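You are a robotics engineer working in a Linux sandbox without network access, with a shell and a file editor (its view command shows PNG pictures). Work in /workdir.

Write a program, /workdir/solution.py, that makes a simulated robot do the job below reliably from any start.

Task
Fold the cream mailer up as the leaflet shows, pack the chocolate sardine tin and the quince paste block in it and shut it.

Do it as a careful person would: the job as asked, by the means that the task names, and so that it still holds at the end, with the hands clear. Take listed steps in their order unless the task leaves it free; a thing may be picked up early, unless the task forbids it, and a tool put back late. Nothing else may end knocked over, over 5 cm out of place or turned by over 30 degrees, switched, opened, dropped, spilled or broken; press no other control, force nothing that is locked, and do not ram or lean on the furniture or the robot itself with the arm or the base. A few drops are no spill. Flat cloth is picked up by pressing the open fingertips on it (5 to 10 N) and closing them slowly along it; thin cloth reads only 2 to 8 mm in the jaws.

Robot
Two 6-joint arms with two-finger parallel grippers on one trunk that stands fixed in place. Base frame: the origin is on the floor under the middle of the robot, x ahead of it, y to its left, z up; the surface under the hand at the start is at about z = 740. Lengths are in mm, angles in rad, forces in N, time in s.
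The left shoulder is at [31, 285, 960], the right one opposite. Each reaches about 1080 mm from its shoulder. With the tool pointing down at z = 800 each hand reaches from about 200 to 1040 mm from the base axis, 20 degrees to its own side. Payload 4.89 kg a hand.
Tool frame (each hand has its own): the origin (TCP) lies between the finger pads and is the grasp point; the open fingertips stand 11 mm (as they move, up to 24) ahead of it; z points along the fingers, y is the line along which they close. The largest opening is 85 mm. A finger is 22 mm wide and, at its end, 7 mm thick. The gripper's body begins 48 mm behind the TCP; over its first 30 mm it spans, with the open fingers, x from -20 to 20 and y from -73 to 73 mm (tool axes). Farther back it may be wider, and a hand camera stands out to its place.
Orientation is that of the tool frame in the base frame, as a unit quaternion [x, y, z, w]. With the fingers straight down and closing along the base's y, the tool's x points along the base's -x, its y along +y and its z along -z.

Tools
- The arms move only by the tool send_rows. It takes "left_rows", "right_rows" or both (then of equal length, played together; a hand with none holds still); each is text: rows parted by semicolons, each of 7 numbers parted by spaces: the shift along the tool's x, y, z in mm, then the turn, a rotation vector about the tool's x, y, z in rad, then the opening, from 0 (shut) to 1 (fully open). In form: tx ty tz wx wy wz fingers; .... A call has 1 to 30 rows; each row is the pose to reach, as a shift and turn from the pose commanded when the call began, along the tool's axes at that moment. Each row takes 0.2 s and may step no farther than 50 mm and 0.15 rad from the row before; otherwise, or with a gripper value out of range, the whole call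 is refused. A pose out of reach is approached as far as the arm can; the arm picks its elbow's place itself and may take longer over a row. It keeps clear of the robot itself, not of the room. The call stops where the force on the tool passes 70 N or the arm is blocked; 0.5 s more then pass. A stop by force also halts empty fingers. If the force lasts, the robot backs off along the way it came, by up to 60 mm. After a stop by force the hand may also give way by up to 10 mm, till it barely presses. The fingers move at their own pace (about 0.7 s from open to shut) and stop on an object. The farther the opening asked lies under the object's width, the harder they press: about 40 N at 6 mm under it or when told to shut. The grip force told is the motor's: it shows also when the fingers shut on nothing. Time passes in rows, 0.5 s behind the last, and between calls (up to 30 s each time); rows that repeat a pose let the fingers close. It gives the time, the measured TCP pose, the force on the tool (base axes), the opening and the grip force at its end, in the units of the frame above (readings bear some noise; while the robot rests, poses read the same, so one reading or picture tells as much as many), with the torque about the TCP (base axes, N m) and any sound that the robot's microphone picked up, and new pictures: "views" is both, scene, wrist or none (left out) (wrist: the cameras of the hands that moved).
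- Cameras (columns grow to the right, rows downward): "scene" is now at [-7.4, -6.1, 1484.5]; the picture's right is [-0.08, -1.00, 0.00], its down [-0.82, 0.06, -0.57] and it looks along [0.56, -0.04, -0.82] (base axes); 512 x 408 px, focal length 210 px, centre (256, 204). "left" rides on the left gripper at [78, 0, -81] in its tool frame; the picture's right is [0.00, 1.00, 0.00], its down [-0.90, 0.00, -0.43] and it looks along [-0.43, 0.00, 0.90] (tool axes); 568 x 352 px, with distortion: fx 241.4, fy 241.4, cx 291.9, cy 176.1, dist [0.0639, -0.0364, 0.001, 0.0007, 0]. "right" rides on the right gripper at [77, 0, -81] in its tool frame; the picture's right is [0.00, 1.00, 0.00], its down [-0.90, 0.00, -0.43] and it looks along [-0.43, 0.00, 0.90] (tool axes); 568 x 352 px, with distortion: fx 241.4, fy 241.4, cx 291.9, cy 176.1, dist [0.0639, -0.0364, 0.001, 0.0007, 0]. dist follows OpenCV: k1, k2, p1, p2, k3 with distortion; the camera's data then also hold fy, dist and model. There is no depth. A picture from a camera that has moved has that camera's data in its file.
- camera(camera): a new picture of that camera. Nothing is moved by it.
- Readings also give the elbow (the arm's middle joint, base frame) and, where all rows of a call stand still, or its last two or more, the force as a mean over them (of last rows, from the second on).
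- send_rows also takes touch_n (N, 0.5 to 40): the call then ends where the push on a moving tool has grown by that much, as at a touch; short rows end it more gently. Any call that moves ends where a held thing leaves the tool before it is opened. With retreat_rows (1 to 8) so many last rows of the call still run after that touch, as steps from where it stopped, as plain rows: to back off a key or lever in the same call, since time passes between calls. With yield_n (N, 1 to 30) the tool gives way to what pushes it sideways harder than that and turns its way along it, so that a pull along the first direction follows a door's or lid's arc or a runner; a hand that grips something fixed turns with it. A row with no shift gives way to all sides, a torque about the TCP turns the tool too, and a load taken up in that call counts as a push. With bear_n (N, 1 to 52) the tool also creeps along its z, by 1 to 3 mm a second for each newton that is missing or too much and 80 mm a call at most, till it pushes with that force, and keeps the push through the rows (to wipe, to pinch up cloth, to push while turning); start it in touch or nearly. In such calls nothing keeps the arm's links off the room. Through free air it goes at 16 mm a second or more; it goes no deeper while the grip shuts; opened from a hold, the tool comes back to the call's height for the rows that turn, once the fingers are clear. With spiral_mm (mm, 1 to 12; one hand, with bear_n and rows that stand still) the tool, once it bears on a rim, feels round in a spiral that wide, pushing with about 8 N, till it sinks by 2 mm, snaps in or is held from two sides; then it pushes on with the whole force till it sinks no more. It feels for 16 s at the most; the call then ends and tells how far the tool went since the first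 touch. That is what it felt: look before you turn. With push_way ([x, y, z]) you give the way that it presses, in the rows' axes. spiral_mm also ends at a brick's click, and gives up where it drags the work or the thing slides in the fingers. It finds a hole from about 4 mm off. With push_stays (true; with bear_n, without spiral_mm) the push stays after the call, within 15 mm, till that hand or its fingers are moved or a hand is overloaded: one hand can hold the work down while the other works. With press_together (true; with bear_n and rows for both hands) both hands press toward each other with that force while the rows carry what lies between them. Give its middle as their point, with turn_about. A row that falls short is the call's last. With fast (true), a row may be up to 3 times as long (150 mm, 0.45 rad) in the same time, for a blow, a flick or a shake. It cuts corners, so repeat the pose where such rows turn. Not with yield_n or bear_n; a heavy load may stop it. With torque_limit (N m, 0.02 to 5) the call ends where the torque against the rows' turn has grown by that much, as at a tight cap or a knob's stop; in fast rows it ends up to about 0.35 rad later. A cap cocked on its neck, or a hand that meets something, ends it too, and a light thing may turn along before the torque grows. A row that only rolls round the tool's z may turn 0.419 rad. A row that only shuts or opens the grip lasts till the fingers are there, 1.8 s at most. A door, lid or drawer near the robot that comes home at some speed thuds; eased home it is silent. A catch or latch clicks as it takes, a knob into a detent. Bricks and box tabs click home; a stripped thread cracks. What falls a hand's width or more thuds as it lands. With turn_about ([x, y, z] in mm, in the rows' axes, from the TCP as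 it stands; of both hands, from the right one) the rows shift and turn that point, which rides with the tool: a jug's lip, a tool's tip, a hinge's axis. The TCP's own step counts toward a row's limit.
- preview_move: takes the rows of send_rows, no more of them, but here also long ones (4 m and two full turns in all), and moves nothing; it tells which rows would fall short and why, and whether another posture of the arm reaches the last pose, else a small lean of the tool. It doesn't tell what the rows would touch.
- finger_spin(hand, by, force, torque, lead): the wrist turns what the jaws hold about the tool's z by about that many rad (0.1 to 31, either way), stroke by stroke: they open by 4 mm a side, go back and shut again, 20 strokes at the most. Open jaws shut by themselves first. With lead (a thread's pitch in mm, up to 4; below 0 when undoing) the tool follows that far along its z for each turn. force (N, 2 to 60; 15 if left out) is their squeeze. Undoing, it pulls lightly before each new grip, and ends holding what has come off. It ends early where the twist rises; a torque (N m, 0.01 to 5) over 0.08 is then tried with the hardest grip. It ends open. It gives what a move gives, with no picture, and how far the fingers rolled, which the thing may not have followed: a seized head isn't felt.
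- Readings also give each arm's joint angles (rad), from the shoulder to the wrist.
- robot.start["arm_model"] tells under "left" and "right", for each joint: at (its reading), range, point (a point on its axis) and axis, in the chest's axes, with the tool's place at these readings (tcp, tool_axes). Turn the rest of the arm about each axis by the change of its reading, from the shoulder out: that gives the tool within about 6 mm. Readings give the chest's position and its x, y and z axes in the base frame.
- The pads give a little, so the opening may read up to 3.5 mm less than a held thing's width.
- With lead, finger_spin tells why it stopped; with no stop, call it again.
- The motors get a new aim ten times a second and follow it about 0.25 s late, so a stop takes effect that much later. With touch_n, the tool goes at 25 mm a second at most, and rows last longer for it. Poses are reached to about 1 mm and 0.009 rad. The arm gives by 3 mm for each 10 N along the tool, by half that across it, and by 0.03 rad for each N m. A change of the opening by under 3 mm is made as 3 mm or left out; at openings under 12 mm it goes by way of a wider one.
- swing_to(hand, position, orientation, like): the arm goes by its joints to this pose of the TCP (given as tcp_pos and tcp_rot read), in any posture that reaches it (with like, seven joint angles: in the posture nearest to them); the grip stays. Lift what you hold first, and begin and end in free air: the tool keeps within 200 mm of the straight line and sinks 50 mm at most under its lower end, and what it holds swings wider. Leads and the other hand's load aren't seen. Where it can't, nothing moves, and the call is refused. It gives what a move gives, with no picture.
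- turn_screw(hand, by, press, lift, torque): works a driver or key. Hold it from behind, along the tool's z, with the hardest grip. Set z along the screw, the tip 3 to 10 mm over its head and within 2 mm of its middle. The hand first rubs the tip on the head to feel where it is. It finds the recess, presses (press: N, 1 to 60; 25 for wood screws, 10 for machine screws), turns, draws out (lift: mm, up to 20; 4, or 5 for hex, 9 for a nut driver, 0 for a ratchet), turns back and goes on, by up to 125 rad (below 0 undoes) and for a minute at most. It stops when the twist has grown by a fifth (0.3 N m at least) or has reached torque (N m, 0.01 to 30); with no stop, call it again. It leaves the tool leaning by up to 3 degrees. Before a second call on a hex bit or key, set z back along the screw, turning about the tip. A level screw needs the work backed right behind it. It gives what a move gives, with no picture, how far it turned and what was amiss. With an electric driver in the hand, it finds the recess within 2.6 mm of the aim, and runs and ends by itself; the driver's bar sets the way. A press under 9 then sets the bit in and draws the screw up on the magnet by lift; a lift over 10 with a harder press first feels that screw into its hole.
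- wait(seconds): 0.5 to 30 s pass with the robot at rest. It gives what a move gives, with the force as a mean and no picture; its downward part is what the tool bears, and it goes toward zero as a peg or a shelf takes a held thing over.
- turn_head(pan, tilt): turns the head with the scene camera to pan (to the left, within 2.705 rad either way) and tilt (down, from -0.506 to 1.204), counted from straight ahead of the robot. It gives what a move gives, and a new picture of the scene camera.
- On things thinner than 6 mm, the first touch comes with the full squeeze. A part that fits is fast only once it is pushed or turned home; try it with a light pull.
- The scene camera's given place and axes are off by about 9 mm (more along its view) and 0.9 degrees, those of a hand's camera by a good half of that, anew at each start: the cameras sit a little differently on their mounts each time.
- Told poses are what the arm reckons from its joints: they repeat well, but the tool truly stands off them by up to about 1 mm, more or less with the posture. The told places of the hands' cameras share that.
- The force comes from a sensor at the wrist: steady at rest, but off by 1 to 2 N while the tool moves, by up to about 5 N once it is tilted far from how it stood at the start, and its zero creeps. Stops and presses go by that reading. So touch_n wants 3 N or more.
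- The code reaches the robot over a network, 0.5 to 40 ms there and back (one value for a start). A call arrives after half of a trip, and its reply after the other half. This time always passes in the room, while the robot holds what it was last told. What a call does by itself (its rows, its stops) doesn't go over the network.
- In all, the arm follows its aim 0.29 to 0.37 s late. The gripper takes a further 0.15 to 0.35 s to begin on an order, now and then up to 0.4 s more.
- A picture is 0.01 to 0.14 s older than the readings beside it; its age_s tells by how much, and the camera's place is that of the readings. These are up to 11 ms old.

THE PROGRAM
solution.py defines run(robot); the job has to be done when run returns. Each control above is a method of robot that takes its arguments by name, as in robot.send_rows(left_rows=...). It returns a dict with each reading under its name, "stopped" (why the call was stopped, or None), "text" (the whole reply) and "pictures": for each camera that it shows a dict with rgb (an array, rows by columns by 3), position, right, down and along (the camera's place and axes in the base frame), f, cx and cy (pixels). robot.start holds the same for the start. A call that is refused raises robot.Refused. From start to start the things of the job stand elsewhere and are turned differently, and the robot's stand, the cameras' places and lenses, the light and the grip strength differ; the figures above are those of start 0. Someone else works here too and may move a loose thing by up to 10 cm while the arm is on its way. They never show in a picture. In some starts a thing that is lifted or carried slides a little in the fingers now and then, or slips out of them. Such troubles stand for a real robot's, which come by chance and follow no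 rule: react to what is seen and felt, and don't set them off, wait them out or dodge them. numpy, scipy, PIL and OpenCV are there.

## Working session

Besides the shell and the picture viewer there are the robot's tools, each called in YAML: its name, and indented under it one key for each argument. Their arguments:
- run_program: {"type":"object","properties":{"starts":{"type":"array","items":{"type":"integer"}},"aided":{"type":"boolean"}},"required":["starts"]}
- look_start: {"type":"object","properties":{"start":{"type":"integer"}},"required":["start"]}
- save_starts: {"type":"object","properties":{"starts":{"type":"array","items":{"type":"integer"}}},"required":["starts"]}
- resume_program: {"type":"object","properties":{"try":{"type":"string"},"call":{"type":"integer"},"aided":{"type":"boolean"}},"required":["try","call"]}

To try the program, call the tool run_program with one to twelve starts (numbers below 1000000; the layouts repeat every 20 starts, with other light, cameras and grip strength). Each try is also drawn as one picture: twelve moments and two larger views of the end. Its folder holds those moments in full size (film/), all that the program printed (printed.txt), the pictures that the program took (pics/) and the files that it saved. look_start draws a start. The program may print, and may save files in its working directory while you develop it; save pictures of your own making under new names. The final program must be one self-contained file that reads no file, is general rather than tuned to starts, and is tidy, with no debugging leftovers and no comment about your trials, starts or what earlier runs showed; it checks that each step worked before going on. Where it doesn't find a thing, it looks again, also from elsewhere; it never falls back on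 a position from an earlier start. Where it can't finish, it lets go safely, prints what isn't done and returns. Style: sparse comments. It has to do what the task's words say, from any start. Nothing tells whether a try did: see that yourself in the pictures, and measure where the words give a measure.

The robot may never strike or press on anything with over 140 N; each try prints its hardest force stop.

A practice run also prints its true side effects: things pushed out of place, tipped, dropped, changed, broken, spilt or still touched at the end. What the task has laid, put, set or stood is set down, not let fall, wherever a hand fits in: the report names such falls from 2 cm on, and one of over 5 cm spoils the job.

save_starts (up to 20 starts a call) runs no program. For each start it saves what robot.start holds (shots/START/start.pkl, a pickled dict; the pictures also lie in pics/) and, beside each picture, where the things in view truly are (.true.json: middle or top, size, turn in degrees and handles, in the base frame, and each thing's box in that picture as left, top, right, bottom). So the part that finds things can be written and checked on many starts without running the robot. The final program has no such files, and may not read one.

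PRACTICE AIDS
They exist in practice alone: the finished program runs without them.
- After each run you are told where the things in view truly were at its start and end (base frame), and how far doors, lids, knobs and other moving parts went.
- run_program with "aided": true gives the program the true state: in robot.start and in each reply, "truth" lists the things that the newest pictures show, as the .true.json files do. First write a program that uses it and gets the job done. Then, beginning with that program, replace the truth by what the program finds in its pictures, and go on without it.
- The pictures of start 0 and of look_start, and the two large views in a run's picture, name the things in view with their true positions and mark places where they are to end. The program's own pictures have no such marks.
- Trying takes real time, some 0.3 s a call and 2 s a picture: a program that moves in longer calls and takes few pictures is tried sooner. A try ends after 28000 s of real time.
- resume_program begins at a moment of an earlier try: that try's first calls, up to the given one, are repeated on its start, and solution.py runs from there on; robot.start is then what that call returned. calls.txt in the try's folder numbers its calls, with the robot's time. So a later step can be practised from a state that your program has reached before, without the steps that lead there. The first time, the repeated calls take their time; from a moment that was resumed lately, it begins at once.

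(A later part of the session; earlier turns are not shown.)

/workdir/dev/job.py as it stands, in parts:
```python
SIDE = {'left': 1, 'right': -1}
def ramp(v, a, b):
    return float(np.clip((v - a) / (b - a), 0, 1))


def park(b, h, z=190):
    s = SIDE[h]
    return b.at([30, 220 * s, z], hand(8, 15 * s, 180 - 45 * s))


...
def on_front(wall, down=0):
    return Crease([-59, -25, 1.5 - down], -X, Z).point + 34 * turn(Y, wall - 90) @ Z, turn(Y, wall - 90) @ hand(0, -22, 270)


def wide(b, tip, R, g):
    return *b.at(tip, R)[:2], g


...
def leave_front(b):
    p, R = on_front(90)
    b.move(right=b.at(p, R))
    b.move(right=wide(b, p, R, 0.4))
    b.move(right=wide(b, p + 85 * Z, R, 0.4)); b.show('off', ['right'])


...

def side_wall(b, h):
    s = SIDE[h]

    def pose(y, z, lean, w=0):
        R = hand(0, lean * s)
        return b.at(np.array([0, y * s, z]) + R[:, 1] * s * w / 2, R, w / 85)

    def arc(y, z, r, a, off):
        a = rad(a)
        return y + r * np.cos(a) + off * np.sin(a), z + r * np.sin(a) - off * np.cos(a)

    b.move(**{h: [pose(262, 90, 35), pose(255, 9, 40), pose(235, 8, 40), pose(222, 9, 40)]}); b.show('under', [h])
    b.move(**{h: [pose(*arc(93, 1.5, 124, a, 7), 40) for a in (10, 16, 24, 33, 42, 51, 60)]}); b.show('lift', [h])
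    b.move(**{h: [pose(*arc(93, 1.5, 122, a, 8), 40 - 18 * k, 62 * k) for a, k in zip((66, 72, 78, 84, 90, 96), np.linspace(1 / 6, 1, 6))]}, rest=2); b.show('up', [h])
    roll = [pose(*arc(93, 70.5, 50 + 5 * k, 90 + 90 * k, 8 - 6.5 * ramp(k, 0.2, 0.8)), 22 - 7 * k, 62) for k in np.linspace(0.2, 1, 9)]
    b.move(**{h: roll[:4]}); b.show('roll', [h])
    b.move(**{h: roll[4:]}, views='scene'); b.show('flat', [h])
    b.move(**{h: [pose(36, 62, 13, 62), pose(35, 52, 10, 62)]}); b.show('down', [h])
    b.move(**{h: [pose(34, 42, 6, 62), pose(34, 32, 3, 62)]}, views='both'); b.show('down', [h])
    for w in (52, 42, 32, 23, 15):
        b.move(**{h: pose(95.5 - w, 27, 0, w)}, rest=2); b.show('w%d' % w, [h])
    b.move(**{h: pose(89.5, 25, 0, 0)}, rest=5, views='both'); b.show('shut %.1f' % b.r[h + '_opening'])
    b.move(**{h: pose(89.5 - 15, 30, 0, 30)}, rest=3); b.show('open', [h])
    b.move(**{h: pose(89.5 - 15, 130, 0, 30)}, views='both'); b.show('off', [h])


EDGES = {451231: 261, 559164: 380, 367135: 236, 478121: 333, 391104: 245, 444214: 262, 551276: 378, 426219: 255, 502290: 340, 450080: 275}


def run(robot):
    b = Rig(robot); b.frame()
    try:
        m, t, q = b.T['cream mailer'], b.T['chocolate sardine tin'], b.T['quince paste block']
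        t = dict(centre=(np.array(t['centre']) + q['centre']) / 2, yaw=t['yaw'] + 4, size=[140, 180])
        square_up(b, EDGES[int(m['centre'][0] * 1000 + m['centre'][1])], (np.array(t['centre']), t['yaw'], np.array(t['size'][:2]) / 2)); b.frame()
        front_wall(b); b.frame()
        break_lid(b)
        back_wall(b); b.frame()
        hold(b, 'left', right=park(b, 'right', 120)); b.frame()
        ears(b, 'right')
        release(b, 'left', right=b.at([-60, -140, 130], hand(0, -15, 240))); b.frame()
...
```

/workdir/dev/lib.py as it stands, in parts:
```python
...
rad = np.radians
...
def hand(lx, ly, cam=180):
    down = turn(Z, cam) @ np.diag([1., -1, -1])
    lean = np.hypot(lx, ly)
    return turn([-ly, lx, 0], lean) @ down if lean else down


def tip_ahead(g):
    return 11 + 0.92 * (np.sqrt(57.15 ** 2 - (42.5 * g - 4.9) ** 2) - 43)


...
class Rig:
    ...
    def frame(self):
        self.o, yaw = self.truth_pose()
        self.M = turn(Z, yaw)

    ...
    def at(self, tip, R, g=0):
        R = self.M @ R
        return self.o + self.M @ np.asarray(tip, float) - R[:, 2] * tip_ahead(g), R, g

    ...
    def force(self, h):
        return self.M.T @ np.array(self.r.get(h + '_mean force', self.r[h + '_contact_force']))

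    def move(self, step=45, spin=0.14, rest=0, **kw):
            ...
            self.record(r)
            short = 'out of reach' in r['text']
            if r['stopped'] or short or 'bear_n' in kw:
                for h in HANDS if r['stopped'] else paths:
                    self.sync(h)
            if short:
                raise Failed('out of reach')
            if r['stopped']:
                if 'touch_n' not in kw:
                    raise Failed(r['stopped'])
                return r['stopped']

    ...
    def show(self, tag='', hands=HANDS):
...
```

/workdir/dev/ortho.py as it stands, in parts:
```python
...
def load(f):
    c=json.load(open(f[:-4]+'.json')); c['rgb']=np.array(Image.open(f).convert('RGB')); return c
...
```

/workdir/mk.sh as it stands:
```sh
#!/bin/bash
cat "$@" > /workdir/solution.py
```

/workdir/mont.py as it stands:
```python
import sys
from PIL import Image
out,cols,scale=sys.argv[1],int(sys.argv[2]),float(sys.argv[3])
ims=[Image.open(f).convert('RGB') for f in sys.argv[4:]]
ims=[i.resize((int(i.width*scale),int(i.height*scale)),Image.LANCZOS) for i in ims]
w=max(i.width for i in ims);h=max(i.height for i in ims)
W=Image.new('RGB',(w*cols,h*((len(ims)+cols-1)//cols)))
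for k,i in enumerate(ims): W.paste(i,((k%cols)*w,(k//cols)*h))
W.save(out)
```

resume_program:
  try: "037_start4"
  call: 87
  aided: true

```text
start 4: the program ran to its end; ended at 224 s after 12 calls; force stops 0; side effects: parcel front is still touched; picture: runs/038_start4/film.png
truly, at the start (base frame, mm): cream mailer middle [367.0, 135.0, 741.0], turned -96.0 degrees; chocolate sardine tin middle [404.0, -269.0, 758.0], turned -128.0 degrees; cream mailer inside top [371.0, 135.0, 743.0], turned -96.0 degrees; quince paste block middle [326.0, -217.0, 758.0], turned -121.0 degrees; cream mailer left lid wing middle [562.0, 224.0, 741.0], turned to 0.0 degrees (shut 90.0, open 0.0); cream mailer left back ear middle [470.0, 242.0, 741.0], turned to 0.0 degrees (shut 90.0, open 0.0); cream mailer lid middle [551.0, 117.0, 741.0], turned to -0.0 degrees (shut 90.0, open 0.0); cream mailer back wall middle [460.0, 126.0, 741.0], turned to -0.0 degrees (shut 90.0, open 0.0); cream mailer left outer wall middle [379.0, 262.0, 741.0], turned to -0.0 degrees (shut 90.0, open 0.0); cream mailer tuck flap middle [639.0, 109.0, 741.0], turned to -0.0 degrees (shut 90.0, open 0.0); cream mailer left wall top middle [383.0, 300.0, 741.0], turned to 0.0 degrees (shut 90.0, open 0.0); cream mailer left inner wall middle [386.0, 337.0, 741.0], turned to 0.0 degrees (shut 90.0, open 0.0); cream mailer right lid wing middle [541.0, 10.0, 741.0], turned to 0.0 degrees (shut 90.0, open 0.0); cream mailer right back ear middle [447.0, 10.0, 741.0], turned to 0.0 degrees (shut 90.0, open 0.0); leaflet middle [802.0, 117.0, 873.0], turned -90.0 degrees; cream mailer left front ear middle [286.0, 260.0, 741.0], turned to -0.0 degrees (shut 90.0, open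 0.0)
truly, at the end (base frame, mm): cream mailer middle [345.0, 136.0, 742.0], turned -90.0 degrees; chocolate sardine tin middle [404.0, -269.0, 758.0], turned -128.0 degrees; quince paste block middle [326.0, -217.0, 758.0], turned -121.0 degrees; cream mailer front wall middle [287.0, 136.0, 776.0], turned to 90.8 degrees (shut 90.0, open 0.0); cream mailer right front ear middle [313.0, 46.0, 774.0], turned to 88.9 degrees (shut 90.0, open 0.0); cream mailer right back ear middle [377.0, 47.0, 774.0], turned to 90.7 degrees (shut 90.0, open 0.0); cream mailer right outer wall middle [346.0, 9.0, 749.0], turned to 12.2 degrees (shut 90.0, open 0.0); cream mailer back wall middle [403.0, 137.0, 776.0], turned to 91.8 degrees (shut 90.0, open 0.0); cream mailer left front ear middle [313.0, 225.0, 774.0], turned to 92.6 degrees (shut 90.0, open 0.0); cream mailer lid middle [412.0, 137.0, 867.0], turned to -11.6 degrees (shut 90.0, open 0.0); cream mailer right wall top middle [346.0, -28.0, 757.0], turned to 1.1 degrees (shut 90.0, open 0.0); cream mailer left lid wing middle [411.0, 244.0, 867.0], turned to 1.3 degrees (shut 90.0, open 0.0); cream mailer left back ear middle [376.0, 228.0, 774.0], turned to 87.1 degrees (shut 90.0, open 0.0); cream mailer right lid wing middle [412.0, 29.0, 867.0], turned to -0.0 degrees (shut 90.0, open 0.0); cream mailer left outer wall middle [345.0, 264.0, 748.0], turned to 11.3 degrees (shut 90.0, open 0.0); cream mailer right inner wall middle [346.0, -64.0, 766.0], turned to 1.2 degrees (shut 90.0, open 0.0)
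truly, parts that move: cream mailer left lid wing turns from 90 (shut) to 0 (open) degrees: 0 at the start, -0.4 to 9.4 on the way, 1.3 at the end; cream mailer left back ear turns from 90 (shut) to 0 (open) degrees: 0 at the start, -74 to 150.3 on the way, 87.1 at the end; cream mailer lid turns from 90 (shut) to 0 (open) degrees: -0 at the start, -70.7 to 42.4 on the way, -11.6 at the end; cream mailer back wall turns from 90 (shut) to 0 (open) degrees: -0 at the start, -0 to 160 on the way, 91.8 at the end; cream mailer left outer wall turns from 90 (shut) to 0 (open) degrees: -0 at the start, -0 to 31.2 on the way, 11.3 at the end; cream mailer tuck flap turns from 90 (shut) to 0 (open) degrees: -0 at the start, -0 to -0 on the way, -0 at the end; cream mailer left wall top turns from 90 (shut) to 0 (open) degrees: 0 at the start, 0 to 4.7 on the way, 1.1 at the end; cream mailer left inner wall turns from 90 (shut) to 0 (open) degrees: 0 at the start, 0 to 1.2 on the way, 1.2 at the end
#2 199s lid 88 L[75.6 125.0 134.8] F[3.4 -0.1 -0.8] M[0.0 0.0 0.0] t2 bw=92 fw=92 lbe=86 lfe=93 lwing=8 lwt=1 l=-16 rbe=91 rfe=89 row=12 rwt=1
#4 204s rest  M[0.0 0.0 0.0] t0 bw=89 fw=91 lbe=87 lfe=93 lwing=1 low=11 lwt=1 l=-30 rbe=91 rfe=89 row=12 rwt=1
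#5 207s lid 98 L[63.7 124.7 136.2] F[3.4 0.3 -1.2] M[0.0 0.0 0.0] t2 bw=92 fw=92 lbe=87 lfe=93 liw=1 lwing=9 lwt=1 l=-8 rbe=91 rfe=89 row=12 rwt=1
#7 212s rest  M[0.2 0.2 0.2] t0 bw=91 fw=91 lbe=87 lfe=93 lwing=1 low=11 lwt=1 l=-22 rbe=91 rfe=89 row=12 rwt=1
#8 215s lid 108 L[52.2 125.0 136.2] F[3.5 0.3 -1.4] M[-0.1 0.2 0.2] t2 bw=92 fw=92 lbe=87 lfe=93 lwing=9 lwt=1 l=1 rbe=91 rfe=89 row=12 rwt=1
#10 220s rest  M[0.1 0.2 0.3] t0 bw=92 fw=91 lbe=87 lfe=93 lwing=1 lwt=1 l=-12 rbe=91 rfe=89 row=12 rwt=1
real 65.40122389793396
```

```bash
cd /workdir; sed -i "s/                if 'touch_n' not in kw:/                if 'touch_n' not in kw and 'left the tool' not in r['stopped']:/" dev/lib.py
cat > dev/e10.py <<'EOF'


def run(robot):
    b = Rig(robot); b.frame()
    try:
        side_wall(b, 'left')
    except Failed as e:
        print('failed', e)
    print('real', time.time() - b.t0)
EOF
./mk.sh dev/lib.py dev/job.py dev/e10.py; tail -1 runs/038_start4/calls.txt
```

```text
99 223.9 s send_rows
```

resume_program:
  try: "038_start4"
  call: 99
  aided: true

```text
start 4: the program ran to its end; ended at 248 s after 15 calls; force stops 0; side effects: parcel front is still touched; picture: runs/039_start4/film.png
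truly, at the start (base frame, mm): cream mailer middle [367.0, 135.0, 741.0], turned -96.0 degrees; chocolate sardine tin middle [404.0, -269.0, 758.0], turned -128.0 degrees; cream mailer inside top [371.0, 135.0, 743.0], turned -96.0 degrees; quince paste block middle [326.0, -217.0, 758.0], turned -121.0 degrees; cream mailer left lid wing middle [562.0, 224.0, 741.0], turned to 0.0 degrees (shut 90.0, open 0.0); cream mailer left back ear middle [470.0, 242.0, 741.0], turned to 0.0 degrees (shut 90.0, open 0.0); cream mailer lid middle [551.0, 117.0, 741.0], turned to -0.0 degrees (shut 90.0, open 0.0); cream mailer back wall middle [460.0, 126.0, 741.0], turned to -0.0 degrees (shut 90.0, open 0.0); cream mailer left outer wall middle [379.0, 262.0, 741.0], turned to -0.0 degrees (shut 90.0, open 0.0); cream mailer tuck flap middle [639.0, 109.0, 741.0], turned to -0.0 degrees (shut 90.0, open 0.0); cream mailer left wall top middle [383.0, 300.0, 741.0], turned to 0.0 degrees (shut 90.0, open 0.0); cream mailer left inner wall middle [386.0, 337.0, 741.0], turned to 0.0 degrees (shut 90.0, open 0.0); cream mailer right lid wing middle [541.0, 10.0, 741.0], turned to 0.0 degrees (shut 90.0, open 0.0); cream mailer right back ear middle [447.0, 10.0, 741.0], turned to 0.0 degrees (shut 90.0, open 0.0); leaflet middle [802.0, 117.0, 873.0], turned -90.0 degrees; cream mailer left front ear middle [286.0, 260.0, 741.0], turned to -0.0 degrees (shut 90.0, open 0.0)
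truly, at the end (base frame, mm): cream mailer middle [346.0, 137.0, 741.0], turned -90.0 degrees; chocolate sardine tin middle [404.0, -269.0, 758.0], turned -128.0 degrees; cream mailer inside top [350.0, 137.0, 743.0], turned -90.0 degrees; quince paste block middle [326.0, -217.0, 758.0], turned -121.0 degrees; cream mailer front wall middle [287.0, 137.0, 776.0], turned to 90.7 degrees (shut 90.0, open 0.0); cream mailer right front ear middle [314.0, 47.0, 774.0], turned to 88.9 degrees (shut 90.0, open 0.0); cream mailer left lid wing middle [413.0, 245.0, 867.0], turned to 1.3 degrees (shut 90.0, open 0.0); cream mailer left inner wall middle [345.0, 242.0, 818.0], turned to 43.3 degrees (shut 90.0, open 0.0); cream mailer left wall top middle [345.0, 273.0, 799.0], turned to 57.2 degrees (shut 90.0, open 0.0); cream mailer right back ear middle [378.0, 48.0, 774.0], turned to 90.7 degrees (shut 90.0, open 0.0); cream mailer lid middle [415.0, 138.0, 867.0], turned to -11.9 degrees (shut 90.0, open 0.0); cream mailer right outer wall middle [347.0, 10.0, 749.0], turned to 12.1 degrees (shut 90.0, open 0.0); cream mailer left front ear middle [313.0, 227.0, 774.0], turned to 89.4 degrees (shut 90.0, open 0.0); cream mailer back wall middle [404.0, 138.0, 776.0], turned to 90.8 degrees (shut 90.0, open 0.0); cream mailer left back ear middle [377.0, 228.0, 774.0], turned to 87.5 degrees (shut 90.0, open 0.0); cream mailer left outer wall middle [345.0, 252.0, 769.0], turned to 51.2 degrees (shut 90.0, open 0.0)
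truly, parts that move: cream mailer left lid wing turns from 90 (shut) to 0 (open) degrees: 0 at the start, -0.2 to 9.4 on the way, 1.3 at the end; cream mailer left back ear turns from 90 (shut) to 0 (open) degrees: 0 at the start, 0 to 90.1 on the way, 87.5 at the end; cream mailer lid turns from 90 (shut) to 0 (open) degrees: -0 at the start, -39.7 to 1.4 on the way, -11.9 at the end; cream mailer back wall turns from 90 (shut) to 0 (open) degrees: -0 at the start, -0 to 92.3 on the way, 90.8 at the end; cream mailer left outer wall turns from 90 (shut) to 0 (open) degrees: -0 at the start, -0 to 90.4 on the way, 51.2 at the end; cream mailer tuck flap turns from 90 (shut) to 0 (open) degrees: -0 at the start, -0 to -0 on the way, -0 at the end; cream mailer left wall top turns from 90 (shut) to 0 (open) degrees: 0 at the start, 0 to 99 on the way, 57.2 at the end; cream mailer left inner wall turns from 90 (shut) to 0 (open) degrees: 0 at the start, 0 to 81.5 on the way, 43.3 at the end
#1 227s under L[-0.0 223.0 9.1] F[1.8 0.8 -0.9] M[0.0 0.0 0.0] t0 bw=92 fw=91 lbe=87 lfe=93 liw=1 low=14 lwt=1 l=-12 rbe=91 rfe=89 row=12 rwt=1
#2 229s lift L[-0.7 161.2 105.7] F[1.4 1.0 -0.9] M[0.0 0.0 0.0] t0 bw=91 fw=91 lbe=88 lfe=93 liw=6 lwing=1 low=56 lwt=7 rbe=91 rfe=89 row=12 rwt=1
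#3 231s up L[-0.6 118.0 112.4] F[1.3 1.0 0.1] M[0.0 0.0 0.0] t0 bw=91 fw=91 lbe=90 lfe=93 liw=6 lwing=1 low=90 lwt=7 l=-12 rbe=91 rfe=89 row=12
#4 232s roll L[-0.3 89.3 101.5] F[0.7 2.1 0.8] M[0.0 0.0 0.0] t0 bw=91 fw=91 lbe=90 lfe=93 liw=14 lwing=1 low=90 lwt=29 l=-12 rbe=91 rfe=89 row=12
#5 234s flat L[-0.5 68.4 64.8] F[0.5 0.4 1.8] M[0.0 0.0 0.0] t0 bw=91 fw=91 lbe=90 lfe=93 liw=12 lwing=1 low=90 lwt=77 l=-12 rbe=91 rfe=89 row=12
#6 235s down L[-1.0 66.4 47.4] F[-0.0 -0.2 2.3] M[0.0 0.0 0.0] t0 bw=91 fw=91 lbe=90 lfe=93 liw=11 lwing=1 low=90 lwt=97 l=-12 rbe=91 rfe=89 row=12
#7 236s down L[-0.2 65.1 31.4] F[-0.4 -0.4 2.4] M[0.0 0.0 0.0] t0 bw=91 fw=91 lbe=90 lfe=92 liw=26 lwing=1 low=90 lwt=99 l=-12 rbe=91 rfe=89 row=12
#8 238s w52 L[-0.6 69.7 27.4] F[-0.0 -2.1 1.3] M[0.0 0.0 0.0] t0 bw=91 fw=91 lbe=90 lfe=92 liw=36 lwing=1 low=90 lwt=99 l=-12 rbe=91 rfe=89 row=12
#9 239s w42 L[-0.2 74.7 27.3] F[0.1 -2.2 0.4] M[0.0 0.0 0.0] t0 bw=91 fw=91 lbe=90 lfe=92 liw=44 lwing=1 low=90 lwt=99 l=-12 rbe=91 rfe=89 row=12
#10 240s w32 L[-1.0 79.5 27.3] F[0.2 -2.6 0.3] M[0.0 0.0 0.0] t0 bw=91 fw=91 lbe=90 lfe=92 liw=53 lwing=1 low=90 lwt=99 l=-12 rbe=91 rfe=89 row=12
#11 242s w23 L[-1.0 83.6 26.7] F[-0.5 -4.4 0.9] M[0.0 0.0 0.0] t0 bw=91 fw=91 lbe=90 lfe=91 liw=64 lwing=1 low=89 lwt=98 l=-12 rbe=91 rfe=89 row=12
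#12 243s w15 L[-1.0 86.0 26.8] F[-1.5 -10.5 1.0] M[0.6 1.6 0.4] t0 bw=91 fw=91 lbe=90 lfe=90 liw=72 lwing=1 low=89 lwt=92 l=-12 rbe=91 rfe=89 row=12
#13 245s shut 20.0 L[-1.2 86.9 27.3] F[-2.4 -12.1 6.6] R[-58.0 -23.6 34.4] F[0.8 6.5 8.2] M[0.6 1.6 0.4] t0 bw=91 fw=91 lbe=90 lfe=90 liw=80 lwing=1 low=89 lwt=86 l=-12 rbe=91 rfe=89 row=12
#14 246s open L[-0.8 90.0 29.8] F[0.0 -2.4 -0.1] M[0.6 1.4 0.2] t0 bw=91 fw=91 lbe=90 lfe=90 liw=82 lwing=1 low=89 lwt=81 l=-12 rbe=91 rfe=89 row=12
#15 248s off L[-0.8 90.3 129.9] F[-0.1 0.0 -0.2] M[0.6 0.8 0.0] t0 bw=91 fw=91 lbe=88 lfe=89 liw=43 lwing=1 low=51 lwt=57 l=-12 rbe=91 rfe=89 row=12
real 64.14415717124939
```

```bash
cd /workdir
cat > dev/e10.py <<'EOF'


def run(robot):
    b = Rig(robot); b.frame()
    h, s = 'left', 1

    def pose(w, lean, z=24, shut=False):
        R = hand(0, lean * s)
        tip = np.array([0, (95 - 36 * np.sin(rad(min(lean, 0)))) * s, z - 3]) - R[:, 1] * s * w / 2
        p, R, g = b.at(tip, R, w / 85)
        return p, R, 0 if shut else g

    try:
        b.move(left=pose(58, -4, 27)); b.show('a', [h])
        for w in (50, 40, 32, 25):
            b.move(left=pose(w, -12), rest=2); b.show('w%d %.1f %.0f' % (w, b.r[h + '_opening'], b.r[h + '_grip_force']), [h])
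        b.move(left=pose(18, -12, shut=True), rest=4); b.show('shut %.1f %.0f' % (b.r[h + '_opening'], b.r[h + '_grip_force']))
        b.move(left=[pose(14, -6, shut=True), pose(10, 0, shut=True)], rest=3, views='both'); b.show('level %.1f' % b.r[h + '_opening'])
        b.move(left=pose(10, 0)[:2] + (0.35,), rest=3); b.show('open', [h])
        b.move(left=pose(10, 0, 130)[:2] + (0.35,), views='both'); b.show('off', [h])
    except Failed as e:
        print('failed', e)
    print('real', time.time() - b.t0)
EOF
./mk.sh dev/lib.py dev/job.py dev/e10.py; grep -A22 "call 13" runs/039_start4/log.txt | grep -i "left_open\|grip\|sound\|torque"
```

```text
left_wrist_torque: [-0.4, 0.19, 0.11]
left_opening: 20.0
left_grip_force: 19.9
right_wrist_torque: [0.49, -0.03, 0.16]
right_grip_force: 19.7
```

resume_program:
  try: "039_start4"
  call: 106
  aided: true

```text
start 4: the program ran to its end; ended at 251 s after 9 calls; force stops 0; side effects: parcel front is still touched; picture: runs/040_start4/film.png
truly, at the start (base frame, mm): cream mailer middle [367.0, 135.0, 741.0], turned -96.0 degrees; chocolate sardine tin middle [404.0, -269.0, 758.0], turned -128.0 degrees; cream mailer inside top [371.0, 135.0, 743.0], turned -96.0 degrees; quince paste block middle [326.0, -217.0, 758.0], turned -121.0 degrees; cream mailer left lid wing middle [562.0, 224.0, 741.0], turned to 0.0 degrees (shut 90.0, open 0.0); cream mailer left back ear middle [470.0, 242.0, 741.0], turned to 0.0 degrees (shut 90.0, open 0.0); cream mailer lid middle [551.0, 117.0, 741.0], turned to -0.0 degrees (shut 90.0, open 0.0); cream mailer back wall middle [460.0, 126.0, 741.0], turned to -0.0 degrees (shut 90.0, open 0.0); cream mailer left outer wall middle [379.0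, 262.0, 741.0], turned to -0.0 degrees (shut 90.0, open 0.0); cream mailer tuck flap middle [639.0, 109.0, 741.0], turned to -0.0 degrees (shut 90.0, open 0.0); cream mailer left wall top middle [383.0, 300.0, 741.0], turned to 0.0 degrees (shut 90.0, open 0.0); cream mailer left inner wall middle [386.0, 337.0, 741.0], turned to 0.0 degrees (shut 90.0, open 0.0); cream mailer right lid wing middle [541.0, 10.0, 741.0], turned to 0.0 degrees (shut 90.0, open 0.0); cream mailer right back ear middle [447.0, 10.0, 741.0], turned to 0.0 degrees (shut 90.0, open 0.0); leaflet middle [802.0, 117.0, 873.0], turned -90.0 degrees; cream mailer left front ear middle [286.0, 260.0, 741.0], turned to -0.0 degrees (shut 90.0, open 0.0)
truly, at the end (base frame, mm): cream mailer middle [345.0, 136.0, 741.0], turned -90.0 degrees; chocolate sardine tin middle [404.0, -269.0, 758.0], turned -128.0 degrees; cream mailer inside top [349.0, 136.0, 743.0], turned -90.0 degrees; quince paste block middle [326.0, -217.0, 758.0], turned -121.0 degrees; cream mailer front wall middle [287.0, 136.0, 776.0], turned to 90.8 degrees (shut 90.0, open 0.0); cream mailer right front ear middle [314.0, 46.0, 774.0], turned to 88.9 degrees (shut 90.0, open 0.0); cream mailer left lid wing middle [413.0, 244.0, 867.0], turned to 1.3 degrees (shut 90.0, open 0.0); cream mailer left wall top middle [345.0, 226.0, 811.0], turned to 76.6 degrees (shut 90.0, open 0.0); cream mailer right back ear middle [378.0, 47.0, 774.0], turned to 90.7 degrees (shut 90.0, open 0.0); cream mailer left inner wall middle [345.0, 223.0, 778.0], turned to 102.6 degrees (shut 90.0, open 0.0); cream mailer left outer wall middle [345.0, 230.0, 776.0], turned to 89.7 degrees (shut 90.0, open 0.0); cream mailer lid middle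 [414.0, 136.0, 867.0], turned to -11.7 degrees (shut 90.0, open 0.0); cream mailer left front ear middle [313.0, 226.0, 774.0], turned to 89.6 degrees (shut 90.0, open 0.0); cream mailer right outer wall middle [346.0, 9.0, 749.0], turned to 12.1 degrees (shut 90.0, open 0.0); cream mailer left back ear middle [377.0, 226.0, 774.0], turned to 89.6 degrees (shut 90.0, open 0.0); cream mailer back wall middle [404.0, 136.0, 776.0], turned to 90.9 degrees (shut 90.0, open 0.0)
truly, parts that move: cream mailer left lid wing turns from 90 (shut) to 0 (open) degrees: 0 at the start, 0 to 1.3 on the way, 1.3 at the end; cream mailer left back ear turns from 90 (shut) to 0 (open) degrees: 0 at the start, 0 to 91.1 on the way, 89.6 at the end; cream mailer lid turns from 90 (shut) to 0 (open) degrees: -0 at the start, -11.7 to -0 on the way, -11.7 at the end; cream mailer back wall turns from 90 (shut) to 0 (open) degrees: -0 at the start, -0 to 91.8 on the way, 90.9 at the end; cream mailer left outer wall turns from 90 (shut) to 0 (open) degrees: -0 at the start, -0 to 90.4 on the way, 89.7 at the end; cream mailer tuck flap turns from 90 (shut) to 0 (open) degrees: -0 at the start, -0 to -0 on the way, -0 at the end; cream mailer left wall top turns from 90 (shut) to 0 (open) degrees: 0 at the start, 0 to 99 on the way, 76.6 at the end; cream mailer left inner wall turns from 90 (shut) to 0 (open) degrees: 0 at the start, 0 to 110.7 on the way, 102.6 at the end
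#1 238s a L[0.2 68.9 20.9] F[-0.0 -2.1 1.3] M[0.0 0.0 0.0] t0 bw=91 fw=91 lbe=90 lfe=92 liw=38 low=90 lwt=99 l=-12 rbe=91 rfe=89 row=12
#2 239s w50 52.5 4 L[-0.7 79.5 15.1] F[-0.7 0.9 3.0] M[0.0 0.0 0.0] t0 bw=91 fw=91 lbe=90 lfe=92 liw=57 low=90 lwt=95 l=-12 rbe=91 rfe=89 row=12
#3 241s w40 41.9 3 L[-0.5 84.3 16.0] F[-0.4 1.9 1.5] M[-0.0 -0.4 -0.1] t0 bw=91 fw=91 lbe=91 lfe=92 liw=61 low=90 lwt=99 l=-12 rbe=91 rfe=89 row=12
#4 242s w32 35.2 7 L[-0.6 86.1 16.9] F[0.2 -3.1 1.1] M[-0.0 -0.4 -0.1] t0 bw=91 fw=91 lbe=90 lfe=92 liw=77 low=90 lwt=87 l=-12 rbe=91 rfe=89 row=12
#5 243s w25 27.5 6 L[-0.6 89.4 17.8] F[-1.0 -3.2 0.8] M[0.0 0.0 0.0] t0 bw=91 fw=91 lbe=90 lfe=90 liw=95 low=90 lwt=75 l=-12 rbe=91 rfe=89 row=12
#6 246s shut 16.8 19 L[-0.4 93.0 18.8] F[-1.1 -2.3 3.0] R[-58.4 -25.1 34.6] F[-0.4 1.4 9.2] M[0.0 0.0 0.0] t0 bw=91 fw=91 lbe=90 lfe=90 liw=110 low=90 lwt=70 l=-12 rbe=91 rfe=89 row=12
#7 247s level 9.1 L[-0.0 89.9 19.8] F[-0.1 -1.7 -2.5] R[-58.2 -25.1 34.6] F[-0.6 1.4 9.1] M[-0.0 -0.4 -0.1] t0 bw=91 fw=91 lbe=90 lfe=90 liw=111 low=90 lwt=69 l=-12 rbe=91 rfe=89 row=12
#8 250s open L[-0.2 89.9 20.2] F[0.2 -0.5 -0.0] M[-0.0 -0.4 -0.1] t0 bw=91 fw=91 lbe=90 lfe=90 liw=103 low=90 lwt=76 l=-12 rbe=91 rfe=89 row=12
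#9 251s off L[-1.5 89.8 126.4] F[0.3 0.2 -0.3] M[-0.0 -0.4 -0.1] t0 bw=91 fw=91 lbe=90 lfe=90 liw=103 lwing=1 low=90 lwt=77 l=-12 rbe=91 rfe=89 row=12
real 36.040663957595825
```

```bash
cd /workdir
grep -i -c "sound\|click" runs/040_start4/log.txt; ls runs/040_start4/pics; python3 mont.py /tmp/m.png 2 1 runs/040_start4/pics/*115*left.png runs/040_start4/pics/*115*scene.png 2>&1 | tail -1
cat > dev/e10.py <<'EOF'


def run(robot):
    b = Rig(robot); b.frame()
    h, s = 'left', 1
    R = hand(0, 0)
    try:
        b.move(left=[b.at([0, 87 * s, z], R) for z in (110, 78)], rest=3); b.show('a', [h])
        for z in (72, 69, 66, 63, 60):
            b.move(left=b.at([0, 87 * s, z], R), step=3, rest=2); b.show('z%d' % z, [h])
        b.move(left=b.at([0, 87 * s, 110], R), views='both'); b.show('off', [h])
    except Failed as e:
        print('failed', e)
    print('real', time.time() - b.t0)
EOF
./mk.sh dev/lib.py dev/job.py dev/e10.py
```

```text
0
141_left.json
141_left.png
141_scene.json
141_scene.png
148_left.json
148_left.png
148_scene.json
148_scene.png
150_left.json
150_left.png
150_scene.json
150_scene.png
FileNotFoundError: [Errno 2] No such file or directory: 'runs/040_start4/pics/*115*left.png'
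```

resume_program:
  try: "040_start4"
  call: 115
  aided: true

```text
start 4: the program ran to its end; ended at 261 s after 7 calls; force stops 0; side effects: parcel front is still touched; picture: runs/041_start4/film.png
truly, at the start (base frame, mm): cream mailer middle [367.0, 135.0, 741.0], turned -96.0 degrees; chocolate sardine tin middle [404.0, -269.0, 758.0], turned -128.0 degrees; cream mailer inside top [371.0, 135.0, 743.0], turned -96.0 degrees; quince paste block middle [326.0, -217.0, 758.0], turned -121.0 degrees; cream mailer left lid wing middle [562.0, 224.0, 741.0], turned to 0.0 degrees (shut 90.0, open 0.0); cream mailer left back ear middle [470.0, 242.0, 741.0], turned to 0.0 degrees (shut 90.0, open 0.0); cream mailer lid middle [551.0, 117.0, 741.0], turned to -0.0 degrees (shut 90.0, open 0.0); cream mailer back wall middle [460.0, 126.0, 741.0], turned to -0.0 degrees (shut 90.0, open 0.0); cream mailer left outer wall middle [379.0, 262.0, 741.0], turned to -0.0 degrees (shut 90.0, open 0.0); cream mailer tuck flap middle [639.0, 109.0, 741.0], turned to -0.0 degrees (shut 90.0, open 0.0); cream mailer left wall top middle [383.0, 300.0, 741.0], turned to 0.0 degrees (shut 90.0, open 0.0); cream mailer left inner wall middle [386.0, 337.0, 741.0], turned to 0.0 degrees (shut 90.0, open 0.0); cream mailer right lid wing middle [541.0, 10.0, 741.0], turned to 0.0 degrees (shut 90.0, open 0.0); cream mailer right back ear middle [447.0, 10.0, 741.0], turned to 0.0 degrees (shut 90.0, open 0.0); leaflet middle [802.0, 117.0, 873.0], turned -90.0 degrees; cream mailer left front ear middle [286.0, 260.0, 741.0], turned to -0.0 degrees (shut 90.0, open 0.0)
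truly, at the end (base frame, mm): cream mailer middle [345.0, 136.0, 742.0], turned -90.0 degrees; chocolate sardine tin middle [404.0, -269.0, 758.0], turned -128.0 degrees; cream mailer inside top [349.0, 136.0, 743.0], turned -90.0 degrees; quince paste block middle [326.0, -217.0, 758.0], turned -121.0 degrees; cream mailer front wall middle [287.0, 136.0, 776.0], turned to 90.8 degrees (shut 90.0, open 0.0); cream mailer left wall top middle [345.0, 226.0, 810.0], turned to 94.9 degrees (shut 90.0, open 0.0); cream mailer right front ear middle [314.0, 46.0, 774.0], turned to 88.9 degrees (shut 90.0, open 0.0); cream mailer left lid wing middle [413.0, 244.0, 867.0], turned to 1.3 degrees (shut 90.0, open 0.0); cream mailer left outer wall middle [345.0, 230.0, 776.0], turned to 89.7 degrees (shut 90.0, open 0.0); cream mailer left inner wall middle [345.0, 223.0, 776.0], turned to 85.5 degrees (shut 90.0, open 0.0); cream mailer left back ear middle [377.0, 226.0, 774.0], turned to 89.5 degrees (shut 90.0, open 0.0); cream mailer right back ear middle [378.0, 47.0, 774.0], turned to 90.7 degrees (shut 90.0, open 0.0); cream mailer lid middle [414.0, 136.0, 867.0], turned to -11.7 degrees (shut 90.0, open 0.0); cream mailer right outer wall middle [346.0, 9.0, 749.0], turned to 12.1 degrees (shut 90.0, open 0.0); cream mailer back wall middle [404.0, 136.0, 776.0], turned to 90.9 degrees (shut 90.0, open 0.0); cream mailer tuck flap middle [431.0, 136.0, 954.0], turned to -0.0 degrees (shut 90.0, open 0.0)
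truly, parts that move: cream mailer left lid wing turns from 90 (shut) to 0 (open) degrees: 0 at the start, 0 to 1.3 on the way, 1.3 at the end; cream mailer left back ear turns from 90 (shut) to 0 (open) degrees: 0 at the start, 0 to 91.1 on the way, 89.5 at the end; cream mailer lid turns from 90 (shut) to 0 (open) degrees: -0 at the start, -11.7 to -0 on the way, -11.7 at the end; cream mailer back wall turns from 90 (shut) to 0 (open) degrees: -0 at the start, -0 to 91 on the way, 90.9 at the end; cream mailer left outer wall turns from 90 (shut) to 0 (open) degrees: -0 at the start, -0 to 90.4 on the way, 89.7 at the end; cream mailer tuck flap turns from 90 (shut) to 0 (open) degrees: -0 at the start, -0 to -0 on the way, -0 at the end; cream mailer left wall top turns from 90 (shut) to 0 (open) degrees: 0 at the start, 0 to 99 on the way, 94.9 at the end; cream mailer left inner wall turns from 90 (shut) to 0 (open) degrees: 0 at the start, 0 to 110.7 on the way, 85.5 at the end
#1 253s a L[0.4 87.1 78.0] F[0.5 -0.5 0.5] M[0.0 0.0 -0.0] t0 bw=91 fw=91 lbe=90 lfe=90 liw=102 lwing=1 low=90 lwt=77 l=-12 rbe=91 rfe=89 row=12
#2 254s z72 L[0.0 87.2 72.9] F[-0.2 -0.0 1.6] M[0.0 0.0 -0.0] t0 bw=91 fw=91 lbe=90 lfe=90 liw=100 lwing=1 low=90 lwt=80 l=-12 rbe=91 rfe=89 row=12
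  #3 heard: click, click
#3 256s z69 L[0.2 87.3 72.4] F[-1.8 -0.9 8.7] M[0.0 0.0 -0.0] t0 bw=91 fw=91 lbe=90 lfe=90 liw=99 lwing=1 low=90 lwt=81 l=-12 rbe=91 rfe=89 row=12
#4 257s z66 L[0.3 87.2 71.7] F[-4.1 -0.6 16.7] M[0.0 0.0 -0.0] t0 bw=91 fw=91 lbe=90 lfe=90 liw=94 lwing=1 low=90 lwt=86 l=-12 rbe=91 rfe=89 row=12
#5 258s z63 L[0.4 86.7 70.9] F[-5.7 -1.5 22.6] M[0.0 0.0 -0.0] t0 bw=91 fw=91 lbe=90 lfe=90 liw=86 lwing=1 low=90 lwt=94 l=-12 rbe=91 rfe=89 row=12
#6 260s z60 L[0.4 86.6 70.8] F[-7.9 -0.6 31.9] M[0.0 0.0 -0.0] t0 bw=91 fw=91 lbe=90 lfe=90 liw=86 lwing=1 low=90 lwt=95 l=-12 rbe=91 rfe=89 row=12
#7 261s off L[0.2 87.5 110.3] F[0.0 0.2 0.0] M[0.0 0.0 -0.0] t0 bw=91 fw=91 lbe=90 lfe=90 liw=86 lwing=1 low=90 lwt=95 l=-12 rbe=91 rfe=89 row=12
real 21.231396436691284
```

```bash
cd /workdir
python3 - <<'EOF'
s=open('dev/job.py').read()
a=s.index("def side_wall"); e=s.index("EDGES =")
s=s[:a]+'''def side_wall(b, h):
    s = SIDE[h]

    def pose(y, z, lean, w=0):
        R = hand(0, lean * s)
        return b.at(np.array([0, y * s, z]) + R[:, 1] * s * w / 2, R, w / 85)

    def arc(y, z, r, a, off):
        a = rad(a)
        return y + r * np.cos(a) + off * np.sin(a), z + r * np.sin(a) - off * np.cos(a)

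    def astride(w, lean, z=21):
        R = hand(0, lean * s)
        return b.at(np.array([0, (95 - 36 * np.sin(rad(lean))) * s, z]) - R[:, 1] * s * w / 2, R, w / 85)

    b.move(**{h: [pose(255, 100, 30), pose(250, 14, 34), pose(235, 13, 36), pose(222, 13, 40)]})
    b.move(**{h: [pose(*arc(93, 1.5, 124, a, 7), 40) for a in (11, 16, 24, 33, 42, 51, 60)] +
              [pose(*arc(93, 1.5, 122, a, 8), 40 - 18 * k, 62 * k) for a, k in zip((66, 72, 78, 84, 90, 96), np.linspace(1 / 6, 1, 6))]}, rest=2); b.show('up', [h])
    roll = [pose(*arc(93, 70.5, 50 + 5 * k, 90 + 90 * k, 8 - 6.5 * ramp(k, 0.2, 0.8)), 22 - 7 * k, 62) for k in np.linspace(0.2, 1, 9)]
    b.move(**{h: roll + [pose(36, 62, 13, 62), pose(35, 52, 10, 62), pose(34, 42, 6, 62), pose(34, 32, 3, 62)]}); b.show('down', [h])
    b.move(**{h: [astride(58, -4, 24)] + [astride(w, -12) for w in (50, 45, 40, 36, 32, 28, 25)]}, rest=2); b.show('w25', [h])
    b.move(**{h: [(*astride(w, lean)[:2], 0) for w, lean in ((18, -12), (18, -12), (18, -12), (14, -6), (10, 0))]}, rest=2); b.show('shut %.1f' % b.r[h + '_opening'], [h])
    b.move(**{h: (*astride(10, 0)[:2], 0.3)})
    b.move(**{h: (*astride(10, 0, 95)[:2], 0.3)})
    R = hand(0, 0)
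    b.move(**{h: [b.at([0, 87 * s, z], R) for z in (95, 95, 95, 78)]})
    b.move(**{h: b.at([0, 87 * s, 64.5], R)}, step=3, rest=2); b.show('press', [h])
    b.move(**{h: b.at([0, 87 * s, 115], R)}); b.show('off', [h])


def take_side(b, h):
    p, R = np.array([-33, 89.5 * SIDE[h], 38]), hand(0, 0)
    b.move(**{h: wide(b, p + 80 * Z, R, 0.4)})
    b.move(**{h: wide(b, p, R, 0.4)})
    b.move(**{h: wide(b, p, R, 0)})
    b.move(**{h: wide(b, p - 3 * Z, R, 0)}, step=3); b.show('side', [h])


def leave_side(b, h):
    p, R = np.array([-33, 89.5 * SIDE[h], 38]), hand(0, 0)
    b.move(**{h: wide(b, p, R, 0)})
    b.move(**{h: wide(b, p, R, 0.35)})
    b.move(**{h: wide(b, p + 85 * Z, R, 0.35)})


def grasp_pose(centre, yaw, up, g):
    R = hand(0, 0, (yaw - 110) % 180 + 110)
    return np.array([*centre[:2], 740 + up]) - R[:, 2] * tip_ahead(0.66), R, g


def pack(b, name, width, spot, cam):
    t = b.T[name]
    yaw = t['yaw'] + (0 if t['size'][0] > t['size'][1] else 90)
    print(name, t['size'], yaw)
    b.move(right=[b.at([0, -200, 170], hand(0, 0)), grasp_pose(t['centre'], yaw, 130, 1)], views='both')
    t = b.T[name]
    b.move(right=grasp_pose(t['centre'], yaw, 16, 0.95))
    b.move(right=grasp_pose(t['centre'], yaw, 16, (width - 6) / 85), rest=2)
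    print('grip', b.r['right_opening'], b.r['right_grip_force'])
    g = (width - 6) / 85
    b.move(right=grasp_pose(t['centre'], yaw, 130, g), rest=2)
    print('weight', b.force('right'))
    R = hand(0, 0, cam)
    over = lambda z, g=g: (*b.at([spot[0], spot[1], z], R, 0.66)[:2], g)
    b.move(right=[(*b.at([spot[0] - 15, -170, 130], R, 0.66)[:2], g), over(125)], views='both')
    b.move(right=over(spot[2] + 8 + 10))
    b.move(right=over(spot[2] + 8 - 4), step=3, touch_n=4); b.show('down', ['right'])
    z = b.tip('right')[2]
    b.move(right=(*b.aim['right'][:2], (width + 8) / 85))
    b.move(right=over(125, (width + 8) / 85), views='both')
    print(b.M.T @ (b.T[name]['centre'] - b.o), b.T[name]['yaw'])


'''+s[e:]
open('dev/job.py','w').write(s)
EOF
cat > dev/e10.py <<'EOF'


def run(robot):
    b = Rig(robot); b.frame()
    b.aim['right'] = b.at(*on_front(91, 5))
    try:
        take_side(b, 'left')
        leave_front(b)
        side_wall(b, 'right')
        leave_side(b, 'left')
        b.move(left=park(b, 'left'), views='both'); b.frame()
        pack(b, 'quince paste block', 55, (2, 0, 3), 180)
        pack(b, 'chocolate sardine tin', 58, (-8, 0, 24), 270)
        b.move(right=park(b, 'right'), views='both'); b.show('packed', [])
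    except Failed as e:
        print('failed', e)
    print('real', time.time() - b.t0)
EOF
./mk.sh dev/lib.py dev/job.py dev/e10.py; python3 dev/dry.py "
b.move(left=b.at([0,87,115],hand(0,0)),right=b.at(*on_front(90))); take_side(b,'left'); leave_front(b); side_wall(b,'right'); leave_side(b,'left')"; python3 -c "
import json
for t in json.load(open('shots/4/pics/000_scene.true.json'))['things']:
    if 'mailer' not in t['name']: print(t)"
```

```text
33 s 6:side 9:off 11:up 12:down 13:w25 14:shut 0.0 18:press 19:off
{'name': 'chocolate sardine tin', 'centre': [404.0, -269.0, 758.0], 'size': [106.0, 58.0, 21.0], 'yaw': -128.0, 'tilt': 0, 'foot_top_z': [748.0, 769.0], 'box': [312, 176, 348, 205]}
{'name': 'quince paste block', 'centre': [326.0, -217.0, 758.0], 'size': [85.0, 55.0, 21.0], 'yaw': -121.0, 'tilt': 0, 'foot_top_z': [748.0, 769.0], 'box': [302, 200, 334, 227]}
{'name': 'leaflet', 'centre': [802.0, 117.0, 873.0], 'size': [420.0, 193.0, 265.0], 'yaw': -90.0, 'tilt': 0, 'foot_top_z': [740.0, 1005.0], 'box': [151, 35, 268, 133]}
```

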